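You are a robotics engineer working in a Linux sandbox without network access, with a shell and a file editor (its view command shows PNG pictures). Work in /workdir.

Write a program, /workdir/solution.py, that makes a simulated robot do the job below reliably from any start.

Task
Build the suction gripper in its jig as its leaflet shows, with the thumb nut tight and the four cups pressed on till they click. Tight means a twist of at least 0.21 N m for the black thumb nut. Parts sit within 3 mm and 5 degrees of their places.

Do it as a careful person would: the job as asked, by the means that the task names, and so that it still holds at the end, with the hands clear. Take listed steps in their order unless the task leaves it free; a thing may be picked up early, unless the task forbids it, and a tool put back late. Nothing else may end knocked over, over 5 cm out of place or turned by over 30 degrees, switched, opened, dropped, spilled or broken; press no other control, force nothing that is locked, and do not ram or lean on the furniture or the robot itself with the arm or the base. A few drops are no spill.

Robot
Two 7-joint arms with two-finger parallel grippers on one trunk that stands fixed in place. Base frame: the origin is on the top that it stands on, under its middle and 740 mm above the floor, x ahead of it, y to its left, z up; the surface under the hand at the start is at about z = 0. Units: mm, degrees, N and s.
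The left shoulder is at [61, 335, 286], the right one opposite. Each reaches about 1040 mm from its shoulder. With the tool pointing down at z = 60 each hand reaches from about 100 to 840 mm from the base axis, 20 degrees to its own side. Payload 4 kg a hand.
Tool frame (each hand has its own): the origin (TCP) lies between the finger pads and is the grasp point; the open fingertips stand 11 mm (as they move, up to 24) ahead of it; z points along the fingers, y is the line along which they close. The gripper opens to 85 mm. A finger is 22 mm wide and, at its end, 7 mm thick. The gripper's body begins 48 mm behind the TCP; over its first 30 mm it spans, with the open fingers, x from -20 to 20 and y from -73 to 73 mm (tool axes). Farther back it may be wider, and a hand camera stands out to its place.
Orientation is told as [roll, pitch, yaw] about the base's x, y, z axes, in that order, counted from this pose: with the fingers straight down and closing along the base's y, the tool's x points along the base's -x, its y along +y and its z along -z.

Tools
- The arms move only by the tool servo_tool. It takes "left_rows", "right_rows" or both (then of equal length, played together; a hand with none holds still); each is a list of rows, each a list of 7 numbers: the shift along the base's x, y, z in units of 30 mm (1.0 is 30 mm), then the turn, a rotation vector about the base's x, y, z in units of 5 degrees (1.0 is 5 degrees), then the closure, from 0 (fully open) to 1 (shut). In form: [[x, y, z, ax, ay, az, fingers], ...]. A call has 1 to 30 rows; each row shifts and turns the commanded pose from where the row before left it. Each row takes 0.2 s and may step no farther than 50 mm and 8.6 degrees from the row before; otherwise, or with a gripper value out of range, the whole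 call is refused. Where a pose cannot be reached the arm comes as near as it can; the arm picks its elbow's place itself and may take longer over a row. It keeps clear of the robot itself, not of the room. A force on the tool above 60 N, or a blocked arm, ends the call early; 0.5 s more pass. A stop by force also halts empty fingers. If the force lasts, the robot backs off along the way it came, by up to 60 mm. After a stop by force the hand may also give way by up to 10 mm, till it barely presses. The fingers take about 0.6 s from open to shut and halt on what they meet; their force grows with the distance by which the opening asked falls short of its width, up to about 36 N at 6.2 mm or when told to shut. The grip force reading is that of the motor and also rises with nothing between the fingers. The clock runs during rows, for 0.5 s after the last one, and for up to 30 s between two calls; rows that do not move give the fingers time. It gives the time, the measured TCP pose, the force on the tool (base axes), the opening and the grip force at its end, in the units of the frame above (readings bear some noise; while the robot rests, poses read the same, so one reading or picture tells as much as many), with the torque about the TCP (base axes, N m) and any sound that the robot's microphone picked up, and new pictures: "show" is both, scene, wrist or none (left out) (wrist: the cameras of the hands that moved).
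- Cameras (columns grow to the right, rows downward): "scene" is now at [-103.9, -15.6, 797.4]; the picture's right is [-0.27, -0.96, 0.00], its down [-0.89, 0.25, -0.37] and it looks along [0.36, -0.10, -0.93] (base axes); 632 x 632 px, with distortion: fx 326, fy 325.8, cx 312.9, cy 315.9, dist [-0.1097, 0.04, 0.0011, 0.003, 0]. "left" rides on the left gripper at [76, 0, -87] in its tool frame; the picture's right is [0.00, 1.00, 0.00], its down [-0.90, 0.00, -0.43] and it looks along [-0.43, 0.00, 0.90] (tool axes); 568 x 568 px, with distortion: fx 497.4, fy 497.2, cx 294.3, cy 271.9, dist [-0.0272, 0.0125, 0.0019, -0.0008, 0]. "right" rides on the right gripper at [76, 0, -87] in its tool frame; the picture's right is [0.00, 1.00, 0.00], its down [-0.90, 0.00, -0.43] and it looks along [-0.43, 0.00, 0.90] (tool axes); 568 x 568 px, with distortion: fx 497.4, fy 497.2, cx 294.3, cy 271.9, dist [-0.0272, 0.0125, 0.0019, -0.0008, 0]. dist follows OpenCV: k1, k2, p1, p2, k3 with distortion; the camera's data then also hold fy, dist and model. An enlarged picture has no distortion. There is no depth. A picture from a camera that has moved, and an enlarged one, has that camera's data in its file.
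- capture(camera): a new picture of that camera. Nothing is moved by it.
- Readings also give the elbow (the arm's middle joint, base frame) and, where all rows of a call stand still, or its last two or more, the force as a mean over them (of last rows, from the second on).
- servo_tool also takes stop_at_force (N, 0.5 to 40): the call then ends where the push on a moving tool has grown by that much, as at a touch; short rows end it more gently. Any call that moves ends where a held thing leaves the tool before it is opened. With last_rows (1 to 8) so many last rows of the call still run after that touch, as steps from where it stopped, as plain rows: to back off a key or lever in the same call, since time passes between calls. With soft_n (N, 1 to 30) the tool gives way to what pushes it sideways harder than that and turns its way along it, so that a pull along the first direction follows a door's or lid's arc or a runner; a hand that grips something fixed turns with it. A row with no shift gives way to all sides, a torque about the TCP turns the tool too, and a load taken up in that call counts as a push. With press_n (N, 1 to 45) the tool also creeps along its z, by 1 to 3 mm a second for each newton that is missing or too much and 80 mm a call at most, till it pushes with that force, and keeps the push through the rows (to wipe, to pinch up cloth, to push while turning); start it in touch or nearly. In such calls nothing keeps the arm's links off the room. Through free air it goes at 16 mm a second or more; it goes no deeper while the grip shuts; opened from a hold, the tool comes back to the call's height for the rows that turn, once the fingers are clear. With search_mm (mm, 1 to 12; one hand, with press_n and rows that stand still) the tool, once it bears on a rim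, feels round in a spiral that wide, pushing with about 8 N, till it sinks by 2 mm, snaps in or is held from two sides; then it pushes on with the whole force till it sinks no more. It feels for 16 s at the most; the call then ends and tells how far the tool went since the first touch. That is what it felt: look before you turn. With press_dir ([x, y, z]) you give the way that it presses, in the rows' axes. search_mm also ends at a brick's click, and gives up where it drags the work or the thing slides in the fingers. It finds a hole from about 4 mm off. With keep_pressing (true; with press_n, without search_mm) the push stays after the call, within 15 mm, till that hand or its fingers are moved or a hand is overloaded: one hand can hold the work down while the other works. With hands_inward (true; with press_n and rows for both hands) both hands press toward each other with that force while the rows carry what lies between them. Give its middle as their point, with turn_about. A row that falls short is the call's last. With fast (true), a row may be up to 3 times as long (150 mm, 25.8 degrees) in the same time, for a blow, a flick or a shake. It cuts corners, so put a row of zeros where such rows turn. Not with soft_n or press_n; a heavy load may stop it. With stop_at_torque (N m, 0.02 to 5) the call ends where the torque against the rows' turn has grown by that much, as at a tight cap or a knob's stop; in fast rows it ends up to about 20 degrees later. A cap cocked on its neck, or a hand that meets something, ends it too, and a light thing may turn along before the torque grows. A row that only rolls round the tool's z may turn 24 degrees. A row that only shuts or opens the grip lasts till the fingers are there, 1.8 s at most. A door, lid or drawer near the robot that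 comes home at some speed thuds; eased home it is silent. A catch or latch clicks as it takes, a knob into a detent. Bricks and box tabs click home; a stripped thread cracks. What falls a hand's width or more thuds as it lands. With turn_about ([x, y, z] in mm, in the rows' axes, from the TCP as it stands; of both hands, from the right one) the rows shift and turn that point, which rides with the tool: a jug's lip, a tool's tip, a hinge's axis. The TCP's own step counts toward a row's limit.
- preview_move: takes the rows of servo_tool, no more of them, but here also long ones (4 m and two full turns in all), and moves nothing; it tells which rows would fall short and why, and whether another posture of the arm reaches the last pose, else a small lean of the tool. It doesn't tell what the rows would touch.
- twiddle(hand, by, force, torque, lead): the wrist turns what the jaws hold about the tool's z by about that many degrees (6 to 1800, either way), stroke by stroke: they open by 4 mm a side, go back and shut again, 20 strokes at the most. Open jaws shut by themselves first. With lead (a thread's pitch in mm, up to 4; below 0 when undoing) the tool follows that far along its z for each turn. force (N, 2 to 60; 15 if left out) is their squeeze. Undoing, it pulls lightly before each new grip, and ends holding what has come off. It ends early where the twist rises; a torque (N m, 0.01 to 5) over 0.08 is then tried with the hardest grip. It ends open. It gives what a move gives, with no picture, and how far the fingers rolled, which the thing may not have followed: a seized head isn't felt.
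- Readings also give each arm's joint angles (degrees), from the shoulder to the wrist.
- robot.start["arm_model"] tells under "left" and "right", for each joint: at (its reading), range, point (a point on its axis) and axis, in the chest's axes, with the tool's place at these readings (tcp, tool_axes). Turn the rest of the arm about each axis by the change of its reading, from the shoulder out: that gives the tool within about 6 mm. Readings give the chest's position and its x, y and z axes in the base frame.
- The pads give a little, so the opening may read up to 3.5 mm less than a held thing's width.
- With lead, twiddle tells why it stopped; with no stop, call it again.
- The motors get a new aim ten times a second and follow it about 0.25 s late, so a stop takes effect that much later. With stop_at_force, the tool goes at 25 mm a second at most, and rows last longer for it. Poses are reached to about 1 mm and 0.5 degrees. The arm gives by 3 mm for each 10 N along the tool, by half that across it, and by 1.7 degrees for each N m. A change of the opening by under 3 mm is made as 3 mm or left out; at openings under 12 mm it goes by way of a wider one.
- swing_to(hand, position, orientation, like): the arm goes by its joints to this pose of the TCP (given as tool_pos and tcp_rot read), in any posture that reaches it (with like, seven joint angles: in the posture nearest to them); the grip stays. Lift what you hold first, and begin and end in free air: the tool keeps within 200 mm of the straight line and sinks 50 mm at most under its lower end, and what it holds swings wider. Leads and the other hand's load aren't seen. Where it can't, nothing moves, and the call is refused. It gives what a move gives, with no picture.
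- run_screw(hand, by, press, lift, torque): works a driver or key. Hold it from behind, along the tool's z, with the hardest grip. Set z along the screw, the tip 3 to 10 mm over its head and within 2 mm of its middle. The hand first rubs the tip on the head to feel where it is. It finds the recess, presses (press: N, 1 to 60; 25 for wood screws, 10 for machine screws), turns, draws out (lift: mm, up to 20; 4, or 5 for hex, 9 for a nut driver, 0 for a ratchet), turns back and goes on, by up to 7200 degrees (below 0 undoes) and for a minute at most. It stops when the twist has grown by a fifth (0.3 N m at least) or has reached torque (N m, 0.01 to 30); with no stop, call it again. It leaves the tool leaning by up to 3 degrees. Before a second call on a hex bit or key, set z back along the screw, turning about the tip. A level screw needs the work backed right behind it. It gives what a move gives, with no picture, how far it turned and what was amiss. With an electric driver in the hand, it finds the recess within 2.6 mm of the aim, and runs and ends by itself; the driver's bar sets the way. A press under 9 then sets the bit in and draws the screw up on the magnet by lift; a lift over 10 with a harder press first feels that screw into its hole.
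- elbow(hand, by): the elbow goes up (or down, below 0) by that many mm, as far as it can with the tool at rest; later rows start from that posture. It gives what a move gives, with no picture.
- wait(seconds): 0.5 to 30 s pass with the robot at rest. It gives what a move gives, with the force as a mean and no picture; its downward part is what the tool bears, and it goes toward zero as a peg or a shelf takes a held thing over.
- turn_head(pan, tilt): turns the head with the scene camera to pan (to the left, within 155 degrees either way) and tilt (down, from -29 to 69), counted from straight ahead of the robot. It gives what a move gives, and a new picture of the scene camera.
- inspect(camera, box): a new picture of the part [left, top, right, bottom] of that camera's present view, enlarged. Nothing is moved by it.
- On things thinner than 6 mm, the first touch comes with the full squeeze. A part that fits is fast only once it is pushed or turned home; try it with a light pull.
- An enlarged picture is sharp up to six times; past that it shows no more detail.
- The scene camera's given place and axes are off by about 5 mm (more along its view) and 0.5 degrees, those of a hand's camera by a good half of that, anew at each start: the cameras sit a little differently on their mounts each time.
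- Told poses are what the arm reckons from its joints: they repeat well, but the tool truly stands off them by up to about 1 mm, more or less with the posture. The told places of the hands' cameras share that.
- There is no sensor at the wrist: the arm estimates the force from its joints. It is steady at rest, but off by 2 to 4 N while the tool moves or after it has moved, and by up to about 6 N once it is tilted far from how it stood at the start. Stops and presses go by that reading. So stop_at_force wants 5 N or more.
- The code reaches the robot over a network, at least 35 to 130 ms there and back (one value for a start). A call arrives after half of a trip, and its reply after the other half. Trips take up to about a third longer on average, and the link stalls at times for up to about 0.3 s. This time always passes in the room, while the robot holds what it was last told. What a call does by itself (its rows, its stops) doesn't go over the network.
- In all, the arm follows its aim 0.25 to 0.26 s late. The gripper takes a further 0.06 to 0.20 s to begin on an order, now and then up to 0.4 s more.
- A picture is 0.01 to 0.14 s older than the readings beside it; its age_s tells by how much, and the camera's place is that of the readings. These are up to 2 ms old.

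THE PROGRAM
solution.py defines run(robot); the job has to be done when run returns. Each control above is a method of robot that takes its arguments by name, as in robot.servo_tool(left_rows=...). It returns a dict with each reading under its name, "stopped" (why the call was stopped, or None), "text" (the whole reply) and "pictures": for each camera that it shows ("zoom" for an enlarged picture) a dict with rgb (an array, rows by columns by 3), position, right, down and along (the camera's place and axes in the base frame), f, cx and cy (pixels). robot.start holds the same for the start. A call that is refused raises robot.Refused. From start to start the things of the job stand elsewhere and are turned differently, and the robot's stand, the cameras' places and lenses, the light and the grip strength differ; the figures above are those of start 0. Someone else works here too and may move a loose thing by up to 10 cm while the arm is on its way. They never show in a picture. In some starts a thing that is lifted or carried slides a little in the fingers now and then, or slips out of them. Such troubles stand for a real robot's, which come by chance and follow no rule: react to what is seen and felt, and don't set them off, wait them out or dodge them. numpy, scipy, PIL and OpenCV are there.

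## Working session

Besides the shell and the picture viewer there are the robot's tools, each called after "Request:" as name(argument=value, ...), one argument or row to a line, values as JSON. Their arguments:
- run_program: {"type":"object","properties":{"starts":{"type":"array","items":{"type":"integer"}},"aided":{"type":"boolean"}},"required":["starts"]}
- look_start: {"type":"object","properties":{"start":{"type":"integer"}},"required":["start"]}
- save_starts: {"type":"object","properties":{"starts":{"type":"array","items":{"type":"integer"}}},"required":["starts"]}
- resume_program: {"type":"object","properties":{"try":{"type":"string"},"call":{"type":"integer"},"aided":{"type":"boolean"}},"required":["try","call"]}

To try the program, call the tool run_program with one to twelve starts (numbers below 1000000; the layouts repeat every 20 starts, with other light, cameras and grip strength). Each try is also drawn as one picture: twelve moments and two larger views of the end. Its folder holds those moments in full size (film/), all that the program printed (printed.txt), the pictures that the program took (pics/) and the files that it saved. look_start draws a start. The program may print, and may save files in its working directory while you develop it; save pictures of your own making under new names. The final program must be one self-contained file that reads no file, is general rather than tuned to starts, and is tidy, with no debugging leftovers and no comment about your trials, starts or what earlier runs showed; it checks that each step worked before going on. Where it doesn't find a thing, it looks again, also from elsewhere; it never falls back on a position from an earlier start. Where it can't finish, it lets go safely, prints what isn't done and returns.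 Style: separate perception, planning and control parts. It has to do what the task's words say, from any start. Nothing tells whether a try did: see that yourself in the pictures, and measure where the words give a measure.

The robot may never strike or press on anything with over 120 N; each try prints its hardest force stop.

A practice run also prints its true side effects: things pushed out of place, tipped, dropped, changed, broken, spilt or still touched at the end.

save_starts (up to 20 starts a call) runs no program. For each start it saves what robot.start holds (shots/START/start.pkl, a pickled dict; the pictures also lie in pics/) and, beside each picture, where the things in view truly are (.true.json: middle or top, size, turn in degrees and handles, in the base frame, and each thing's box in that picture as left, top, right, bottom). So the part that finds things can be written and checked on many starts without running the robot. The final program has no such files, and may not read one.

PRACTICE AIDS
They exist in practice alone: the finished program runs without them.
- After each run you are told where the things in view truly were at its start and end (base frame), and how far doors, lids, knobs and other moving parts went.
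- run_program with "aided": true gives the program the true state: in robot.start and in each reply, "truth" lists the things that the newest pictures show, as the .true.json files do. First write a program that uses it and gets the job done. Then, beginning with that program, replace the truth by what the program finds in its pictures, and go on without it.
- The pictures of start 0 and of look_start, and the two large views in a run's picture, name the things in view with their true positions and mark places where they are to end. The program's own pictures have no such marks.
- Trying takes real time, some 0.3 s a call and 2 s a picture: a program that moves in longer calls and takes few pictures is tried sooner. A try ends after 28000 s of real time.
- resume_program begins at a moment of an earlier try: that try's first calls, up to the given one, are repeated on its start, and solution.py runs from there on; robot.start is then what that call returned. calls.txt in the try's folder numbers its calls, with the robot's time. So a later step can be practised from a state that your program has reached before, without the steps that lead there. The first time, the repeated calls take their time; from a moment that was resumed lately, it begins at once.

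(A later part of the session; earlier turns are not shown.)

```bash
cd /workdir && ls -la . src dev && wc -l src/*.py && cat build.sh && cat src/00_head.py src/10_shapes.py
```

```text
.:
total 104
drwxr-xr-x  8 agent agent  4096 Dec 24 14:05 .
drwxr-xr-x 22 root  root   4096 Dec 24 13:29 ..
-rwxr-xr-x  1 agent agent   176 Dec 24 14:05 build.sh
drwxr-xr-x  2 agent agent  4096 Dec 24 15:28 dev
drwxr-xr-x  2 agent agent  4096 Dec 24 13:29 pics
drwxr-xr-x 37 agent agent  4096 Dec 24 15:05 runs
drwxr-xr-x 22 agent agent  4096 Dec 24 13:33 shots
-rw-r--r--  1 agent agent 68690 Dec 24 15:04 solution.py
drwxr-xr-x  2 agent agent  4096 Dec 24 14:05 src
drwxr-xr-x  3 agent agent  4096 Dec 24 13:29 start0

dev:
total 148
drwxr-xr-x 2 agent agent 4096 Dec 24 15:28 .
drwxr-xr-x 8 agent agent 4096 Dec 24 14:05 ..
-rw-r--r-- 1 agent agent 2556 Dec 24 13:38 base.py
-rw-r--r-- 1 agent agent 3489 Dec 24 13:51 collect.py
-rw-r--r-- 1 agent agent  280 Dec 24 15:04 ed.py
-rw-r--r-- 1 agent agent 2049 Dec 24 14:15 fits.py
-rw-r--r-- 1 agent agent 1018 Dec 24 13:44 g_grip.py
-rw-r--r-- 1 agent agent 2131 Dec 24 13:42 g_jig.py
-rw-r--r-- 1 agent agent 3679 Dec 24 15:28 g_joint.py
-rw-r--r-- 1 agent agent 3899 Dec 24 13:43 g_parts.py
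-rw-r--r-- 1 agent agent 1097 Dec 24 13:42 g_side.py
-rw-r--r-- 1 agent agent 2530 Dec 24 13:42 jigpar.pkl
-rw-r--r-- 1 agent agent 1040 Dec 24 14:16 lg.py
-rw-r--r-- 1 agent agent  837 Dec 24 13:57 lib.py
-rw-r--r-- 1 agent agent  686 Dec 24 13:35 mont.py
-rw-r--r-- 1 agent agent  466 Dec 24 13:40 pk.py
-rw-r--r-- 1 agent agent  645 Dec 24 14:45 seed.py
-rw-r--r-- 1 agent agent 4902 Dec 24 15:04 shim.py
-rw-r--r-- 1 agent agent 1803 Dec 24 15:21 sm.py
-rw-r--r-- 1 agent agent  587 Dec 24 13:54 t0.py
-rw-r--r-- 1 agent agent 1057 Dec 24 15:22 t_bias.py
-rw-r--r-- 1 agent agent 1555 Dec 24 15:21 t_cal.py
-rw-r--r-- 1 agent agent 1464 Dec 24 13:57 t_col.py
-rw-r--r-- 1 agent agent  562 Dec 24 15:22 t_ov.py
-rw-r--r-- 1 agent agent  981 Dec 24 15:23 t_reg.py
-rw-r--r-- 1 agent agent 1450 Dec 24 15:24 t_sc.py
-rw-r--r-- 1 agent agent 1035 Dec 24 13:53 t_seg0.py
-rw-r--r-- 1 agent agent 2000 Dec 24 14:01 t_sv.py
-rw-r--r-- 1 agent agent 6513 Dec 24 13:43 vis.py
-rw-r--r-- 1 agent agent  796 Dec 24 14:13 x1.py
-rw-r--r-- 1 agent agent 1237 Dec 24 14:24 x2.py
-rw-r--r-- 1 agent agent  266 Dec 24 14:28 x3.py
-rw-r--r-- 1 agent agent  496 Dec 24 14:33 x4.py
-rw-r--r-- 1 agent agent 1665 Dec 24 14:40 x5.py
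-rw-r--r-- 1 agent agent 1987 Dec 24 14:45 x6.py

src:
total 80
drwxr-xr-x 2 agent agent  4096 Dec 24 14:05 .
drwxr-xr-x 8 agent agent  4096 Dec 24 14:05 ..
-rw-r--r-- 1 agent agent  2416 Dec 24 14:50 00_head.py
-rw-r--r-- 1 agent agent 10635 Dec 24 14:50 10_shapes.py
-rw-r--r-- 1 agent agent 18719 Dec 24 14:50 20_view.py
-rw-r--r-- 1 agent agent 11510 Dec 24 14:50 30_plan.py
-rw-r--r-- 1 agent agent  8149 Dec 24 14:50 40_arm.py
-rw-r--r-- 1 agent agent 12359 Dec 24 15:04 50_job.py
   93 src/00_head.py
  232 src/10_shapes.py
  397 src/20_view.py
  273 src/30_plan.py
  194 src/40_arm.py
  280 src/50_job.py
 1469 total
#!/bin/sh
cd /workdir; cat src/*.py > solution.py; [ "$1" = final ] || cat dev/shim.py $1 >> solution.py; python3 -c "import solution" && wc -l solution.py; rm -rf __pycache__
"""Builds the suction gripper in its jig.

The file has five parts: geometry (poses and the shapes of the kit), perception
(pictures to poses), planning (grasps and paths), control (one arm) and the job.
Units are mm, degrees and N; a pose is a 4 x 4 matrix in the base frame.
"""
import copy
import math
from dataclasses import dataclass, field
from functools import cached_property
from itertools import islice, product

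import cv2
import numpy as np
from numpy.linalg import inv, norm
from scipy.ndimage import gaussian_filter1d, median_filter
from scipy.spatial import cKDTree
from scipy.spatial.transform import Rotation

# =============================================================================
# Geometry
# =============================================================================

UP = np.array([0.0, 0.0, 1.0])


def shift(x=0.0, y=0.0, z=0.0):
    pose = np.eye(4)
    pose[:3, 3] = x, y, z
    return pose


def turn(x=0.0, y=0.0, z=0.0):
    """The pose of a rotation vector."""
    pose = np.eye(4)
    pose[:3, :3] = Rotation.from_rotvec([x, y, z], degrees=True).as_matrix()
    return pose


def twist(six):
    return shift(*six[:3]) @ turn(*six[3:])


def flat(x, y, yaw=0.0, z=0.0):
    return shift(x, y, z) @ turn(z=yaw)


def apply(pose, points):
    return np.asarray(points, float) @ pose[:3, :3].T + pose[:3, 3]


def rotation_vector(pose):
    return Rotation.from_matrix(pose[:3, :3]).as_rotvec(degrees=True)


def rigid(pose):
    """The nearest pose without stretch."""
    return shift(*pose[:3, 3]) @ turn(*rotation_vector(pose))


def heading(pose):
    """The yaw of a pose whose y axis is about level."""
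    return math.degrees(math.atan2(-pose[0, 1], pose[1, 1]))


def angle_between(a, b):
    return math.degrees(math.atan2(norm(np.cross(a, b)), np.dot(a, b)))


def wrap(angle, period=360.0):
    return (angle + period / 2) % period - period / 2


def raised(pose, height):
    return shift(z=height) @ pose


def grid(*axes):
    return np.stack(np.meshgrid(*axes, indexing="ij"), -1).reshape(-1, len(axes))


def span(half, step):
    count = int(half / step)
    return np.arange(-count, count + 1) * step


TOOL_DOWN = turn(y=180.0)


def tool_pose(position, yaw=0.0, pitch=0.0):
    """A tool pose; at yaw 0 the camera is on the robot's side, a pitch over 0 lowers it."""
    return flat(position[0], position[1], yaw, position[2]) @ turn(y=-pitch) @ TOOL_DOWN



def outline_of(x0, y0, x1, y1, z):
    corners = [(x0, y0, z), (x1, y0, z), (x1, y1, z), (x0, y1, z)]
    return [(corners[i - 1], corners[i]) for i in range(4)]


def posts_of(x0, y0, x1, y1, z0, z1):
    return [((x, y, z0), (x, y, z1)) for x in (x0, x1) for y in (y0, y1)]


def line_points(a, b, step):
    """Points along a line, each with its direction."""
    a, b = np.array(a, float), np.array(b, float)
    count = max(1, round(norm(b - a) / step))
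    points = a + np.outer((np.arange(count) + 0.5) / count, b - a)
    return np.hstack([points, np.tile((b - a) / norm(b - a), (count, 1))])


def ring_points(x, y, z, radius, step):
    """Points round a level circle, each with its direction."""
    count = max(12, round(2 * np.pi * radius / step))
    angle = (np.arange(count) + 0.5) * 2 * np.pi / count
    cos, sin, level = np.cos(angle), np.sin(angle), np.zeros(count)
    return np.column_stack([x + radius * cos, y + radius * sin, z + level, -sin, cos, level])


class Shape:
    """A solid of boxes and turned bodies less bores, with the edges that pictures show of it.

    A box is (low corner, high corner), a turned body (x, y, [(radius, z), ...]), a bore
    (x, y, radius, floor) and a ring (x, y, z, radius).
    """

    SIGHT_STEPS = np.concatenate([np.arange(0.4, 4.0, 0.6), np.arange(4.0, 60.0, 2.5)])

    def __init__(self, boxes=(), turned=(), bores=(), lines=(), rings=(), step=1.5):
        self.boxes = [np.sort(np.array(box, float), axis=0) for box in boxes]
        self.turned = [(x, y, np.array(profile, float)) for x, y, profile in turned]
        self.bores, self.step = bores, step
        self.walls = [(x, y, low, high) for x, y, profile in self.turned
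                      for low, high in zip(profile, profile[1:]) if high[1] - low[1] > 2.5]
        self.creases = np.vstack([np.zeros((0, 6))] + [line_points(*l, step) for l in lines]
                                 + [ring_points(*r, step) for r in rings])
        self.pieces = [grid(*box.T) for box in self.boxes]
        self.pieces += [np.vstack([ring_points(x, y, z, r, 3.0)[:, :3] for r, z in pair])
                        for x, y, profile in self.turned for pair in zip(profile, profile[1:])]
        corners = np.vstack(self.pieces)
        self.low, self.high = corners.min(0), corners.max(0)
        self.middle = (self.low + self.high) / 2

    def contains(self, points, margin=0.1):
        x, y, z = np.moveaxis(points, -1, 0)
        inside = np.zeros(x.shape, bool)
        for low, high in self.boxes:
            inside |= np.all((points > low + margin) & (points < high - margin), -1)
        for cx, cy, profile in self.turned:
            radius = np.interp(z, profile[:, 1], profile[:, 0]) - margin
            inside |= ((z > profile[0, 1] + margin) & (z < profile[-1, 1] - margin)
                       & (np.hypot(x - cx, y - cy) < radius))
        for cx, cy, radius, floor in self.bores:
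            inside &= (np.hypot(x - cx, y - cy) > radius + margin) | (z < floor - margin)
        return inside

    def in_sight(self, points, eye, margin=0.1):
        """Which points the shape doesn't hide from an eye."""
        sight = (eye - points) / norm(eye - points, axis=1, keepdims=True)
        rays = points[:, None] + sight[:, None] * self.SIGHT_STEPS[:, None]
        return ~self.contains(rays, margin).any(1)

    def edges(self, eye):
        """The edge points seen from an eye in the shape's frame, and their directions."""
        found = [self.creases]
        for x, y, (r0, z0), (r1, z1) in self.walls:
            radius_at_eye = r0 + (r1 - r0) * (eye[2] - z0) / (z1 - z0)
            cosine = radius_at_eye / max(math.hypot(eye[0] - x, eye[1] - y), 1e-6)
            if abs(cosine) < 0.98:
                for side in (-1, 1):
                    angle = math.atan2(eye[1] - y, eye[0] - x) + side * math.acos(cosine)
                    cos, sin = math.cos(angle), math.sin(angle)
                    found.append(line_points((x + r0 * cos, y + r0 * sin, z0),
                                             (x + r1 * cos, y + r1 * sin, z1), self.step))
        found = np.vstack(found)
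        found = found[self.in_sight(found[:, :3], eye)]
        return found[:, :3], found[:, 3:]

    @cached_property
    def skin(self):
        """Points spread over the surface."""
        found = []
        for low, high in self.boxes:
            axes = [np.linspace(a, b, int((b - a) / 5) + 2) for a, b in zip(low, high)]
            points = grid(*axes)
            found.append(points[np.any(np.isclose(points, low) | np.isclose(points, high), 1)])
        for x, y, profile in self.turned:
            for low, high in zip(profile, profile[1:]):
                for radius, z in np.linspace(low, high, int(norm(high - low) / 5) + 2):
                    found.append(ring_points(x, y, z, radius, 5.0)[:, :3])
        return np.vstack(found)


RING_PLACES = [(66.0, 0.0), (-66.0, 0.0), (0.0, 50.0), (0.0, -50.0)]
CORNERS = [(1, 1), (1, -1), (-1, 1), (-1, -1)]


def jig_shape():
    outer, inner, plate, frame, ring = (33.15, 26.15), (28.6, 21.6), 10.0, 16.7, 18.0
    boxes = [((-90, -72, 0), (90, 72, plate))]
    for side in (-1, 1):
        boxes.append(((-outer[0], side * inner[1], 0), (outer[0], side * outer[1], frame)))
        boxes.append(((side * inner[0], -outer[1], 0), (side * outer[0], outer[1], frame)))
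    lines = outline_of(-90, -72, 90, 72, plate - 0.5)
    for x, y in (outer, inner):
        lines += outline_of(-x, -y, x, y, plate) + outline_of(-x, -y, x, y, frame)
    circles = [(ring, 14.5), (plate, 14.5), (ring, 11.5), (ring - 1.4, 10.4), (plate, 10.4)]
    rings = [(x, y, z, radius) for x, y in RING_PLACES for z, radius in circles]
    rings += [(78 * i, 60 * j, 12.0, 3.8) for i, j in CORNERS]
    bores = [(x, y, radius, floor) for x, y in RING_PLACES
             for radius, floor in ((10.4, plate), (11.5, ring - 1.4))]
    turned = [(x, y, [(14.5, plate - 1), (14.5, ring)]) for x, y in RING_PLACES]
    return Shape(boxes, turned, bores, lines, rings, step=2.5)


def hub_shape():
    x, y, body, top = 27.75, 20.75, 22.0, 28.0
    blocks = [(12.1 * i, 12.2 * j, x * i, y * j) for i, j in CORNERS]
    boxes = [((-x, -y, 0), (x, y, body))] + [((a, b, 0), (c, d, top)) for a, b, c, d in blocks]
    lines = outline_of(-x, -y, x, y, 0) + posts_of(-x, -y, x, y, 0, top)
    lines += [line for block in blocks for line in outline_of(*block, top)]
    for side in (-1, 1):
        lines.append(((-12.1, side * y, body), (12.1, side * y, body)))
        lines.append(((side * x, -12.2, body), (side * x, 12.2, body)))
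    stud = [(4.0, body), (4.0, 59.8), (3.0, 61.0)]
    return Shape(boxes, [(0, 0, stud)], lines=lines, rings=[(0, 0, 61.0, 3.0)])


def arm_shape(half_length, hole_place, notch_up):
    x, y, top, notch = half_length - 0.13, 10.86, 14.0, 11.55
    web = (0.0, 6.85) if notch_up else (7.15, top)
    whole, cut, floor = (0.0, top, web[1]) if notch_up else (top, 0.0, web[0])
    boxes = [((side * notch, -y, 0), (side * x, y, top)) for side in (-1, 1)]
    boxes.append(((-x, -y, web[0]), (x, y, web[1])))
    lines = (outline_of(notch, -y, x, y, cut) + outline_of(-x, -y, -notch, y, cut)
             + outline_of(-x, -y, x, y, whole) + outline_of(-notch, -y, notch, y, floor)
             + posts_of(-x, -y, x, y, 0, top) + posts_of(-notch, -y, notch, y, floor, cut))
    rings = [(side * hole_place, 0, z, 7.0) for side in (-1, 1) for z in (0, top)]
    rings += [(0, 0, z, 5.0) for z in web]
    bores = [(-hole_place, 0, 7.0, -1), (hole_place, 0, 7.0, -1), (0, 0, 5.0, -1)]
    return Shape(boxes, (), bores, lines, rings, step=2.0)


def round_shape(profile, circles, bores=()):
    return Shape(turned=[(0, 0, profile)], bores=[(0, 0, *bore) for bore in bores],
                 rings=[(0, 0, z, radius) for radius, z in circles], step=1.0)


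def holder_shape():
    profile = [(9.93, 0), (9.93, 21.3), (6.04, 21.31), (6.04, 43), (4.02, 46)]
    return round_shape(profile, [profile[0], profile[1], profile[3], profile[4], (1.93, 46)])


def disc_shape():
    profile = [(17, 0), (17, 8.55), (16.55, 9)]
    return round_shape(profile, [(17, 0.3), (16.8, 8.8), (4.9, 8.7), (4.9, 0.3)], [(4.9, -1)])


def nut_shape():
    profile = [(10, 0), (10, 4), (13.7, 4.01), (13.7, 14)]
    circles = [profile[0], profile[2], profile[3], (4.41, 14), (4.41, 0)]
    return round_shape(profile, circles, [(4.41, -1)])


def cup_shape():
    profile = [(10.55, 0), (10.55, 10), (15.03, 14.4), (11.1, 17.5), (15.55, 21.4),
               (11.1, 23.9), (16.05, 30)]
    return round_shape(profile, profile[::2] + [(1.92, 24.5)], [(15.0, 24.4)])


def finger_reach(width):
    """How far the fingertips stand ahead of the TCP at this opening."""
    return 24.3 - 57 * (1 - math.sqrt(1 - ((width / 2 - 5.5) / 57) ** 2))


def hand_boxes(width):
    """The fingers, the gripper's body and the camera, as boxes in the tool's frame."""
    tip, pad = finger_reach(width), width / 2
    boxes = [((-20, -50, -80), (20, 50, -48)), ((-46, -46, -260), (46, 46, -75)),
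             ((40, -46, -125), (100, 46, -70))]
    for side in (-1, 1):
        boxes += [((-11, side * pad, tip - 7), (11, side * (pad + 7), tip)),
                  ((-11, side * pad, tip - 38), (11, side * (pad + 13), tip - 7)),
                  ((-20, side * pad, -70), (20, side * (pad + 31), tip - 36))]
    return [np.sort(np.array(box, float), axis=0) for box in boxes]


MAST = grid((-60, 70), (-55, 55), (0, 300))


@dataclass(frozen=True, eq=False)
class Kind:
    """What is known of a thing beforehand."""
    name: str
    shape: Shape
    colour: str
    girth: float            # half the width of its outline
    least_score: float      # a fit that scores less is something else
    yaw_step: float = 0.0   # the step of a search through its yaw; 0 for round things


JIG = Kind("jig", jig_shape(), "pale", 72.0, 0.5, 3.0)
HUB = Kind("hub", hub_shape(), "pale", 22.0, 0.4, 6.0)
HOLDER = Kind("cup holder", holder_shape(), "brass", 10.0, 0.42)
LONG_ARM = Kind("long blue arm", arm_shape(79.0, 66.0, True), "blue", 12.0, 0.5, 3.0)
SHORT_ARM = Kind("short black arm", arm_shape(63.0, 50.0, False), "dark", 12.0, 0.5, 3.0)
DISC = Kind("clamp disc", disc_shape(), "pale", 16.0, 0.5)
NUT = Kind("thumb nut", nut_shape(), "dark", 14.0, 0.6)
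CUP = Kind("suction cup", cup_shape(), "red", 16.0, 0.55)


@dataclass(eq=False)
class Thing:
    kind: Kind
    pose: np.ndarray
    score: float = 0.0

    @property
    def middle(self):
        return apply(self.pose, self.kind.shape.middle)

    @property
    def skin(self):
        return apply(self.pose, self.kind.shape.skin)
```

```bash
cd /workdir && cat src/20_view.py
```

```text
# =============================================================================
# Perception
# =============================================================================

BENCH_X, BENCH_Y = (0.0, 620.0), (-620.0, 620.0)


def blurred(image, sigma):
    return cv2.GaussianBlur(image.astype(np.float32), (0, 0), sigma)


def sampled(image, pixels):
    """The image's values at an array of pixels of three axes."""
    pixels = pixels.astype(np.float32)
    return cv2.remap(image, pixels[..., 0], pixels[..., 1], cv2.INTER_LINEAR,
                     borderMode=cv2.BORDER_REPLICATE)


def round_kernel(radius):
    size = 2 * max(1, round(radius)) + 1
    return cv2.getStructuringElement(cv2.MORPH_ELLIPSE, (size, size))


class View:
    """A picture without distortion, its camera's pose, and a mask of what is hidden in it."""

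    def __init__(self, rgb, pose, focal, centre):
        self.rgb, self.pose, self.focal, self.centre = rgb, pose, focal, np.array(centre, float)
        self.hidden = np.zeros(rgb.shape[:2], bool)
        self.blockers = []

    @classmethod
    def of(cls, picture, correction=np.eye(4)):
        pose = np.eye(4)
        pose[:3] = np.column_stack([picture[key] for key in ("right", "down", "along", "position")])
        return cls(picture["rgb"], rigid(pose) @ correction, picture["f"], (picture["cx"], picture["cy"]))

    def bare(self, offset=np.eye(4)):
        """The same picture with nothing masked, from a camera that is moved by offset."""
        return View(self.rgb, offset @ self.pose, self.focal, self.centre)

    def shrunk(self, factor):
        size = [round(n * factor) for n in self.rgb.shape[1::-1]]
        factor = size[0] / self.rgb.shape[1]
        small = View(cv2.resize(self.rgb, size, interpolation=cv2.INTER_AREA), self.pose,
                     self.focal * factor, (self.centre + 0.5) * factor - 0.5)
        small.hidden = cv2.resize(self.hidden.astype(np.uint8), size) > 0
        return small

    @property
    def eye(self):
        return self.pose[:3, 3]

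    def pixels_of(self, in_camera):
        return self.focal * in_camera[..., :2] / np.maximum(in_camera[..., 2:], 1.0) + self.centre

    def project(self, points):
        return self.pixels_of(apply(inv(self.pose), points))

    def point_at(self, pixels, height):
        """Where the sight through each pixel meets a level plane."""
        level = (np.asarray(pixels, float) - self.centre) / self.focal
        sight = level @ self.pose[:3, :2].T + self.pose[:3, 2]
        return self.eye + sight * (height - self.eye[2]) / np.minimum(sight[..., 2:], -1e-3)

    def scale_at(self, point):
        """Pixels to the mm."""
        return self.focal / max(apply(inv(self.pose), point)[2], 1.0)

    def looked_up(self, mask, pixels):
        """The mask's value at each pixel; false outside the picture."""
        pixels = np.rint(pixels).astype(int)
        inside = np.clip(pixels, 2, np.array(mask.shape[::-1]) - 3)
        return mask[inside[..., 1], inside[..., 0]] & np.all(inside == pixels, -1)

    def shows(self, pixels):
        return self.looked_up(~self.hidden, pixels)

    def silhouette(self, pieces, pose):
        mask = np.zeros(self.hidden.shape, np.uint8)
        for piece in pieces:
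            pixels = np.clip(self.project(apply(pose, piece)), -20000, 20000)
            cv2.fillConvexPoly(mask, cv2.convexHull(np.rint(pixels * 8).astype(np.int32)), 1, shift=3)
        return mask

    def hiding(self, pieces, pose, margin=3):
        """The same view with a body's outline masked."""
        other = copy.copy(self)
        other.hidden = self.hidden | (cv2.dilate(self.silhouette(pieces, pose), round_kernel(margin)) > 0)
        return other

    def without(self, things, margin=3):
        view = self
        for thing in things:
            view = view.hiding(thing.kind.shape.pieces, thing.pose, margin)
        return view

    def among(self, things):
        """The same view, knowing that these things hide what lies behind them."""
        other = copy.copy(self)
        other.blockers = things
        return other

    @cached_property
    def tones(self):
        """The picture on a scale on which its grain is about even."""
        return blurred(20 * np.sqrt(self.rgb + 8.0), 0.6)

    @cached_property
    def edge_field(self):
        """At each pixel twice the angle of the edge there, as a vector as long as it is clear."""
        image = blurred(self.tones, 0.7)
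        dx, dy = (cv2.Sobel(image, cv2.CV_32F, *order, scale=1 / 8) for order in ((1, 0), (0, 1)))
        xx, yy, xy = (blurred(product.sum(2), 0.7) for product in (dx * dx, dy * dy, dx * dy))
        grain = 6 * np.median(xx + yy) + 8
        return np.dstack([yy - xx, -2 * xy]) / (xx + yy + grain)[..., None]

    @cached_property
    def colours(self):
        """Masks of the kit's colours, judged against the blue of the bench around."""
        light = np.log(blurred(self.rgb, 1.0) + 6)
        warmth = light[..., 0] - light[..., 2]
        green = light[..., 1] - (light[..., 0] + light[..., 2]) / 2
        counts, steps = np.histogram(warmth[np.abs(green) < 0.12], np.arange(-0.7, -0.08, 0.02))
        usual = steps[counts.argmax()] + 0.01
        bench = (np.abs(warmth - usual) < 0.08) & (np.abs(green) < 0.12)
        reach = self.rgb.shape[0] / 20
        weight = blurred(bench, reach) + 1e-3

        def over_bench(channel):
            mean = channel[bench].mean() if bench.any() else 0.0
            return channel - mean - blurred((channel - mean) * bench, reach) / weight

        warmth, green, level = over_bench(warmth), over_bench(green), over_bench(light.mean(2))
        plain = (np.abs(green) < 0.12) & (warmth > -0.1) & (warmth < 0.6)
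        masks = {"red": (warmth > 0.7) & (green < -0.14),
                 "brass": (warmth > 0.6) & (green > 0.08),
                 "blue": warmth < -0.45,
                 "dark": plain & (level < -0.25) & ((warmth > 0.1) | (level < -0.7)),
                 "pale": plain & (level > -0.45) & ((warmth > 0.11) | (level > 0.3))}
        masks["any"] = (np.any(list(masks.values()), 0) | (warmth > 0.2) | (np.abs(green) > 0.15))
        return masks

    def edges_of(self, shape, pose):
        """A shape's edge points in sight: in its own frame, as pixels, and their pixel normals."""
        points, directions = shape.edges(apply(inv(pose), self.eye))
        for other in self.blockers:
            free = other.kind.shape.in_sight(apply(inv(other.pose) @ pose, points),
                                             apply(inv(other.pose), self.eye), -0.5)
            points, directions = points[free], directions[free]
        pixels = self.project(apply(pose, points))
        along = self.project(apply(pose, points + 0.01 * directions)) - pixels
        along /= norm(along, axis=1, keepdims=True) + 1e-12
        return points, pixels, np.column_stack([along[:, 1], -along[:, 0]])


def doubled(normals):
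    """Edge directions in the form of the edge field."""
    x, y = normals.T
    return np.column_stack([y * y - x * x, -2 * x * y])


def nearest_edges(view, pixels, normals, reach):
    """For each pixel the step along its normal to the likeliest edge, and that edge's strength."""
    steps = np.arange(-reach - 3, reach + 3.01, 0.5)
    line = pixels[:, None] + steps[:, None] * normals[:, None]
    beside = np.column_stack([-normals[:, 1], normals[:, 0]])[:, None]
    profile = np.mean([sampled(view.tones, line + side * beside) for side in range(-2, 3)], 0)
    slope = 2 * norm(gaussian_filter1d(profile, 1.5, axis=1, order=1), axis=2)
    is_peak = (slope >= np.roll(slope, 1, 1)) & (slope > np.roll(slope, -1, 1)) & (np.abs(steps) <= reach)
    merit = np.sqrt(np.maximum(slope - 2, 0)) * is_peak * np.exp(-0.5 * (steps / (0.6 * reach)) ** 2)
    rows, best = np.arange(len(pixels)), merit.argmax(1).clip(1, len(steps) - 2)
    before, at, after = (slope[rows, best + k] for k in (-1, 0, 1))
    fraction = 0.25 * (before - after) / np.minimum(before - 2 * at + after, -1e-6)
    return steps[best] + fraction, np.where(merit[rows, best] > 0, at, 0.0)


def fit_edges(views, shape, placed, spread, reaches):
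    """The parameters at which a shape's edges lie on those of the pictures.

    placed(parameters) gives the shape's pose for each view; spread is how far each
    parameter is expected to stray from 0, and reaches the search widths in pixels.
    """
    spread = np.array(spread, float)
    scaled = np.zeros(len(spread))
    for reach in reaches:
        matches = []
        for index, (view, pose) in enumerate(zip(views, placed(scaled * spread))):
            points, pixels, normals = view.edges_of(shape, pose)
            seen = view.shows(pixels)
            if seen.any():
                points, pixels, normals = points[seen], pixels[seen], normals[seen]
                steps, strength = nearest_edges(view, pixels, normals, reach)
                matches.append((index, points, pixels + steps[:, None] * normals, normals,
                                np.minimum(strength / 12, 1.0)))
        if not matches:
            break

        def misfit(trial):
            poses = placed(trial * spread)
            return np.concatenate([((views[i].project(apply(poses[i], points)) - goal) * normals).sum(1)
                                   for i, points, goal, normals, _ in matches])

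        error = misfit(scaled)
        slopes = np.column_stack([(misfit(scaled + 1e-4 * unit) - error) / 1e-4
                                  for unit in np.eye(len(spread))])
        trust = np.concatenate([match[4] for match in matches])
        step = np.zeros(len(spread))
        for attempt in range(6):
            tolerance = reach * (0.25 if attempt else 0.6)
            weighted = slopes.T * trust / (1 + ((error + slopes @ step) / tolerance) ** 2) / 10
            step = -np.linalg.solve(weighted @ slopes + np.eye(len(spread)), weighted @ error + scaled)
        scaled += step
    return scaled * spread


def edge_support(view, shape, pose):
    """How well the picture bears out a shape's edges, from 0 to 1; hidden ones count a little."""
    _, pixels, normals = view.edges_of(shape, pose)
    seen = view.shows(pixels)
    if not seen.any():
        return 0.0
    agreement = (sampled(view.edge_field, pixels[None, seen])[0] * doubled(normals[seen])).sum()
    return float(agreement / max(seen.sum(), 0.5 * len(seen)))


ON_BENCH = (8.0, 8.0, 0.0, 0.0, 0.0, 8.0)


def refined(view, thing, spread=ON_BENCH, reach=2.5, axes=np.eye(4)):
    """The thing with its pose fitted to the picture.

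    It may shift along and turn about the given axes by about spread; reach is in mm.
    """
    frame = axes.copy()
    frame[:3, 3] = thing.middle
    inside = inv(frame) @ thing.pose
    widest = max(reach * view.scale_at(thing.middle), 3.0)
    reaches = [widest, *np.geomspace(widest, 2.0, 5), 2.0]
    change = fit_edges([view], thing.kind.shape, lambda six: [frame @ twist(six) @ inside], spread, reaches)
    pose = frame @ twist(change) @ inside
    return Thing(thing.kind, pose, edge_support(view, thing.kind.shape, pose))


def colour_support(view, thing):
    """The share of a thing's outline that has its colour, less that share of a band around it."""
    body = view.silhouette(thing.kind.shape.pieces, thing.pose)
    scale = view.scale_at(thing.middle)
    band = cv2.dilate(body, round_kernel(5 * scale)) > cv2.dilate(body, round_kernel(2 * scale))
    body, band, mask = (body > 0) & ~view.hidden, band & ~view.hidden, view.colours[thing.kind.colour]
    return float(mask[body].sum() / (body.sum() + 1) - mask[band].sum() / (band.sum() + 1))


def slid_to_match(view, layers, thing, radius):
    """The thing, shifted on its level by up to radius to where the picture is most like it."""
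    shape, scale = thing.kind.shape, view.scale_at(thing.middle)
    _, pixels, normals = view.edges_of(shape, thing.pose)
    middle = view.project(thing.middle)
    half = int(np.abs(pixels - middle).max() + 5 * scale + 2)
    if half > len(layers):
        return Thing(thing.kind, thing.pose, -1.0)
    corner = np.rint(middle).astype(int) - half
    patch = View(np.zeros((2 * half + 1, 2 * half + 1, 3)), view.pose, view.focal, view.centre - corner)
    body = patch.silhouette(shape.pieces, thing.pose)
    band = cv2.dilate(body, round_kernel(4 * scale)) - body
    edges = np.zeros(body.shape + (2,), np.float32)
    columns, rows = (np.rint(pixels).astype(int) - corner).T
    np.add.at(edges, (rows, columns), doubled(normals) / len(pixels))
    template = np.dstack([blurred(edges, 0.8), 0.5 * (body / body.sum() - band / band.sum())])

    play = int(radius * scale) + 1
    window = cv2.warpAffine(layers, np.column_stack([np.eye(2), play - corner]),
                            (len(body) + 2 * play,) * 2, flags=cv2.INTER_NEAREST)
    _, score, _, best = cv2.minMaxLoc(cv2.matchTemplate(window, template.astype(np.float32), cv2.TM_CCORR))
    offset = view.point_at(middle + np.array(best) - play, thing.middle[2]) - thing.middle
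    return Thing(thing.kind, shift(*offset) @ thing.pose, score)


def found_near(view, kind, poses, radius):
    """The best fit of a kind within radius of any of these poses."""
    scale = view.scale_at(apply(poses[0], kind.shape.middle))
    coarse = view.shrunk(1.1 / scale) if scale > 1.5 else view
    layers = np.dstack([coarse.edge_field, coarse.colours[kind.colour]]) * ~coarse.hidden[..., None]
    best = max((slid_to_match(coarse, layers, Thing(kind, pose), radius) for pose in poses),
               key=lambda thing: thing.score)
    best = refined(view, best)
    best.score = (2 * best.score + colour_support(view, best)) / 3
    return best


def colour_spots(view, kind):
    """The places where a patch of the kind's colour has about its width, likeliest first."""
    scale = view.scale_at(view.point_at(np.array(view.hidden.shape[::-1]) / 2, 0.0))
    mask = cv2.medianBlur((view.colours[kind.colour] & ~view.hidden).astype(np.uint8), 3)
    if kind.colour != "brass":
        mask = cv2.morphologyEx(mask, cv2.MORPH_CLOSE, round_kernel((4 + kind.girth / 8) * scale))
    depth = blurred(cv2.distanceTransform(mask, cv2.DIST_L2, 5), 1.0)
    rows, columns = np.nonzero((depth >= cv2.dilate(depth, np.ones((7, 7)))) & (depth > 2))
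    places = view.point_at(np.column_stack([columns, rows]), kind.shape.middle[2])
    girths = depth[rows, columns] / [view.scale_at(place) for place in places]
    oddness = np.abs(np.log(girths / kind.girth))
    spots = []
    for index in np.argsort(oddness):
        if oddness[index] < 0.6 and all(norm(places[index] - spot) > 25 for spot in spots):
            spots.append(places[index])
    return spots


def on_bench(place):
    return BENCH_X[0] < place[0] < BENCH_X[1] and BENCH_Y[0] < place[1] < BENCH_Y[1]


def found_anywhere(view, kind, count):
    """Up to count upright things of a kind in the picture, best first."""
    yaws = np.arange(0, 180, kind.yaw_step or 180)
    radius = 40 if kind in (LONG_ARM, SHORT_ARM) else 0.2 * kind.girth + 15
    found = []
    for spot in filter(on_bench, colour_spots(view, kind)):
        if sum(thing.score > kind.least_score + 0.15 for thing in found) >= count:
            break
        thing = found_near(view, kind, [flat(spot[0], spot[1], yaw) for yaw in yaws], radius)
        if thing.score > kind.least_score:
            found = distinct(found + [thing])
    return found[:count]


def distinct(things):
    """The things, best first, without those that overlap a better one."""
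    kept = []
    for thing in sorted(things, key=lambda thing: -thing.score):
        inside = [other.kind.shape.contains(apply(inv(other.pose), thing.skin), -1.0) for other in kept]
        if all(share.mean() < 0.1 for share in inside):
            kept.append(thing)
    return kept


def camera_correction(views, jig):
    """How a hand camera truly sits, from pictures of the jig with the hand turned in place."""
    def placed(values):
        pose = jig.pose @ twist(values[6:])
        return [view.pose @ inv(twist(values[:6])) @ inv(view.pose) @ pose for view in views]

    spread = [3.0] * 3 + [0.4] * 3 + [10.0, 10.0, 0.0, 0.15, 0.15, 3.0]
    values = fit_edges(views, JIG.shape, placed, spread, [18, 14, 10, 7, 5, 4, 3, 2.5, 2])
    support = min(edge_support(view, JIG.shape, pose) for view, pose in zip(views, placed(values)))
    return twist(values[:6]), support


def clutter_in(view):
    """Points on whatever else stands on the bench: low things, and boards that lean back."""
    step = 5.0
    xs, ys = np.arange(BENCH_X[0], BENCH_X[1] + 100, step), np.arange(*BENCH_Y, step)
    cells = grid(xs, ys, [0.0]).reshape(len(xs), len(ys), 3)
    foreign = view.colours["any"] & ~view.hidden
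    taken = view.looked_up(foreign, view.project(cells)).astype(np.uint8)
    taken = cv2.morphologyEx(taken, cv2.MORPH_OPEN, np.ones((4, 4)))
    _, labels, sizes, _ = cv2.connectedComponentsWithStats(taken)
    is_board = (sizes[labels, cv2.CC_STAT_AREA] * step ** 2 > 120 ** 2) & (taken > 0)
    points = [np.zeros((0, 3))]
    standing = cells[(taken > 0) & ~is_board]
    for height in np.arange(5, 60, 10):
        standing = standing[view.looked_up(foreign, view.project(standing + height * UP))]
        points.append(standing + height * UP)
    columns = np.flatnonzero(is_board.any(0))
    if len(columns):
        feet = cells[median_filter(is_board.argmax(0)[columns], 15, mode="nearest"), columns]
        points += [feet + height * np.array([0.5, 0.0, 1.0]) for height in np.arange(0, 280, 8)]
    return np.vstack(points)


def things_in(views, wanted):
    """The things that the views show, up to the count that is wanted of each kind."""
    things = []
    for kind, count in wanted.items():
        found = []
        for view in views:
            if sum(thing.score > kind.least_score + 0.2 for thing in found) < count:
                found = distinct(found + found_anywhere(view.without(things, 4), kind, count))[:count]
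        things += found
    return things


STEADY_IN_HAND = (1.0, 0.4, 0.3, 0.1, 0.1, 0.5)
SLID_IN_HAND = (4.0, 0.4, 4.0, 0.3, 6.0, 0.5)


def fitted_in_hand(view, tool, load, opening):
    """A held thing's pose in the tool's frame; it is taken as slid only where that fits clearly better."""
    squeeze = np.diag([1.0, min((opening + 1.5) / 32, 1.0) if load.kind is CUP else 1.0, 1.0, 1.0])
    expected = Thing(load.kind, tool @ squeeze @ load.pose)
    best = refined(view, expected, STEADY_IN_HAND, 3.0, tool)
    slid = refined(view, expected, SLID_IN_HAND, 5.0, tool)
    if slid.score > best.score + 0.08:
        best = slid
    return Thing(load.kind, rigid(inv(tool @ squeeze) @ best.pose), best.score)
```

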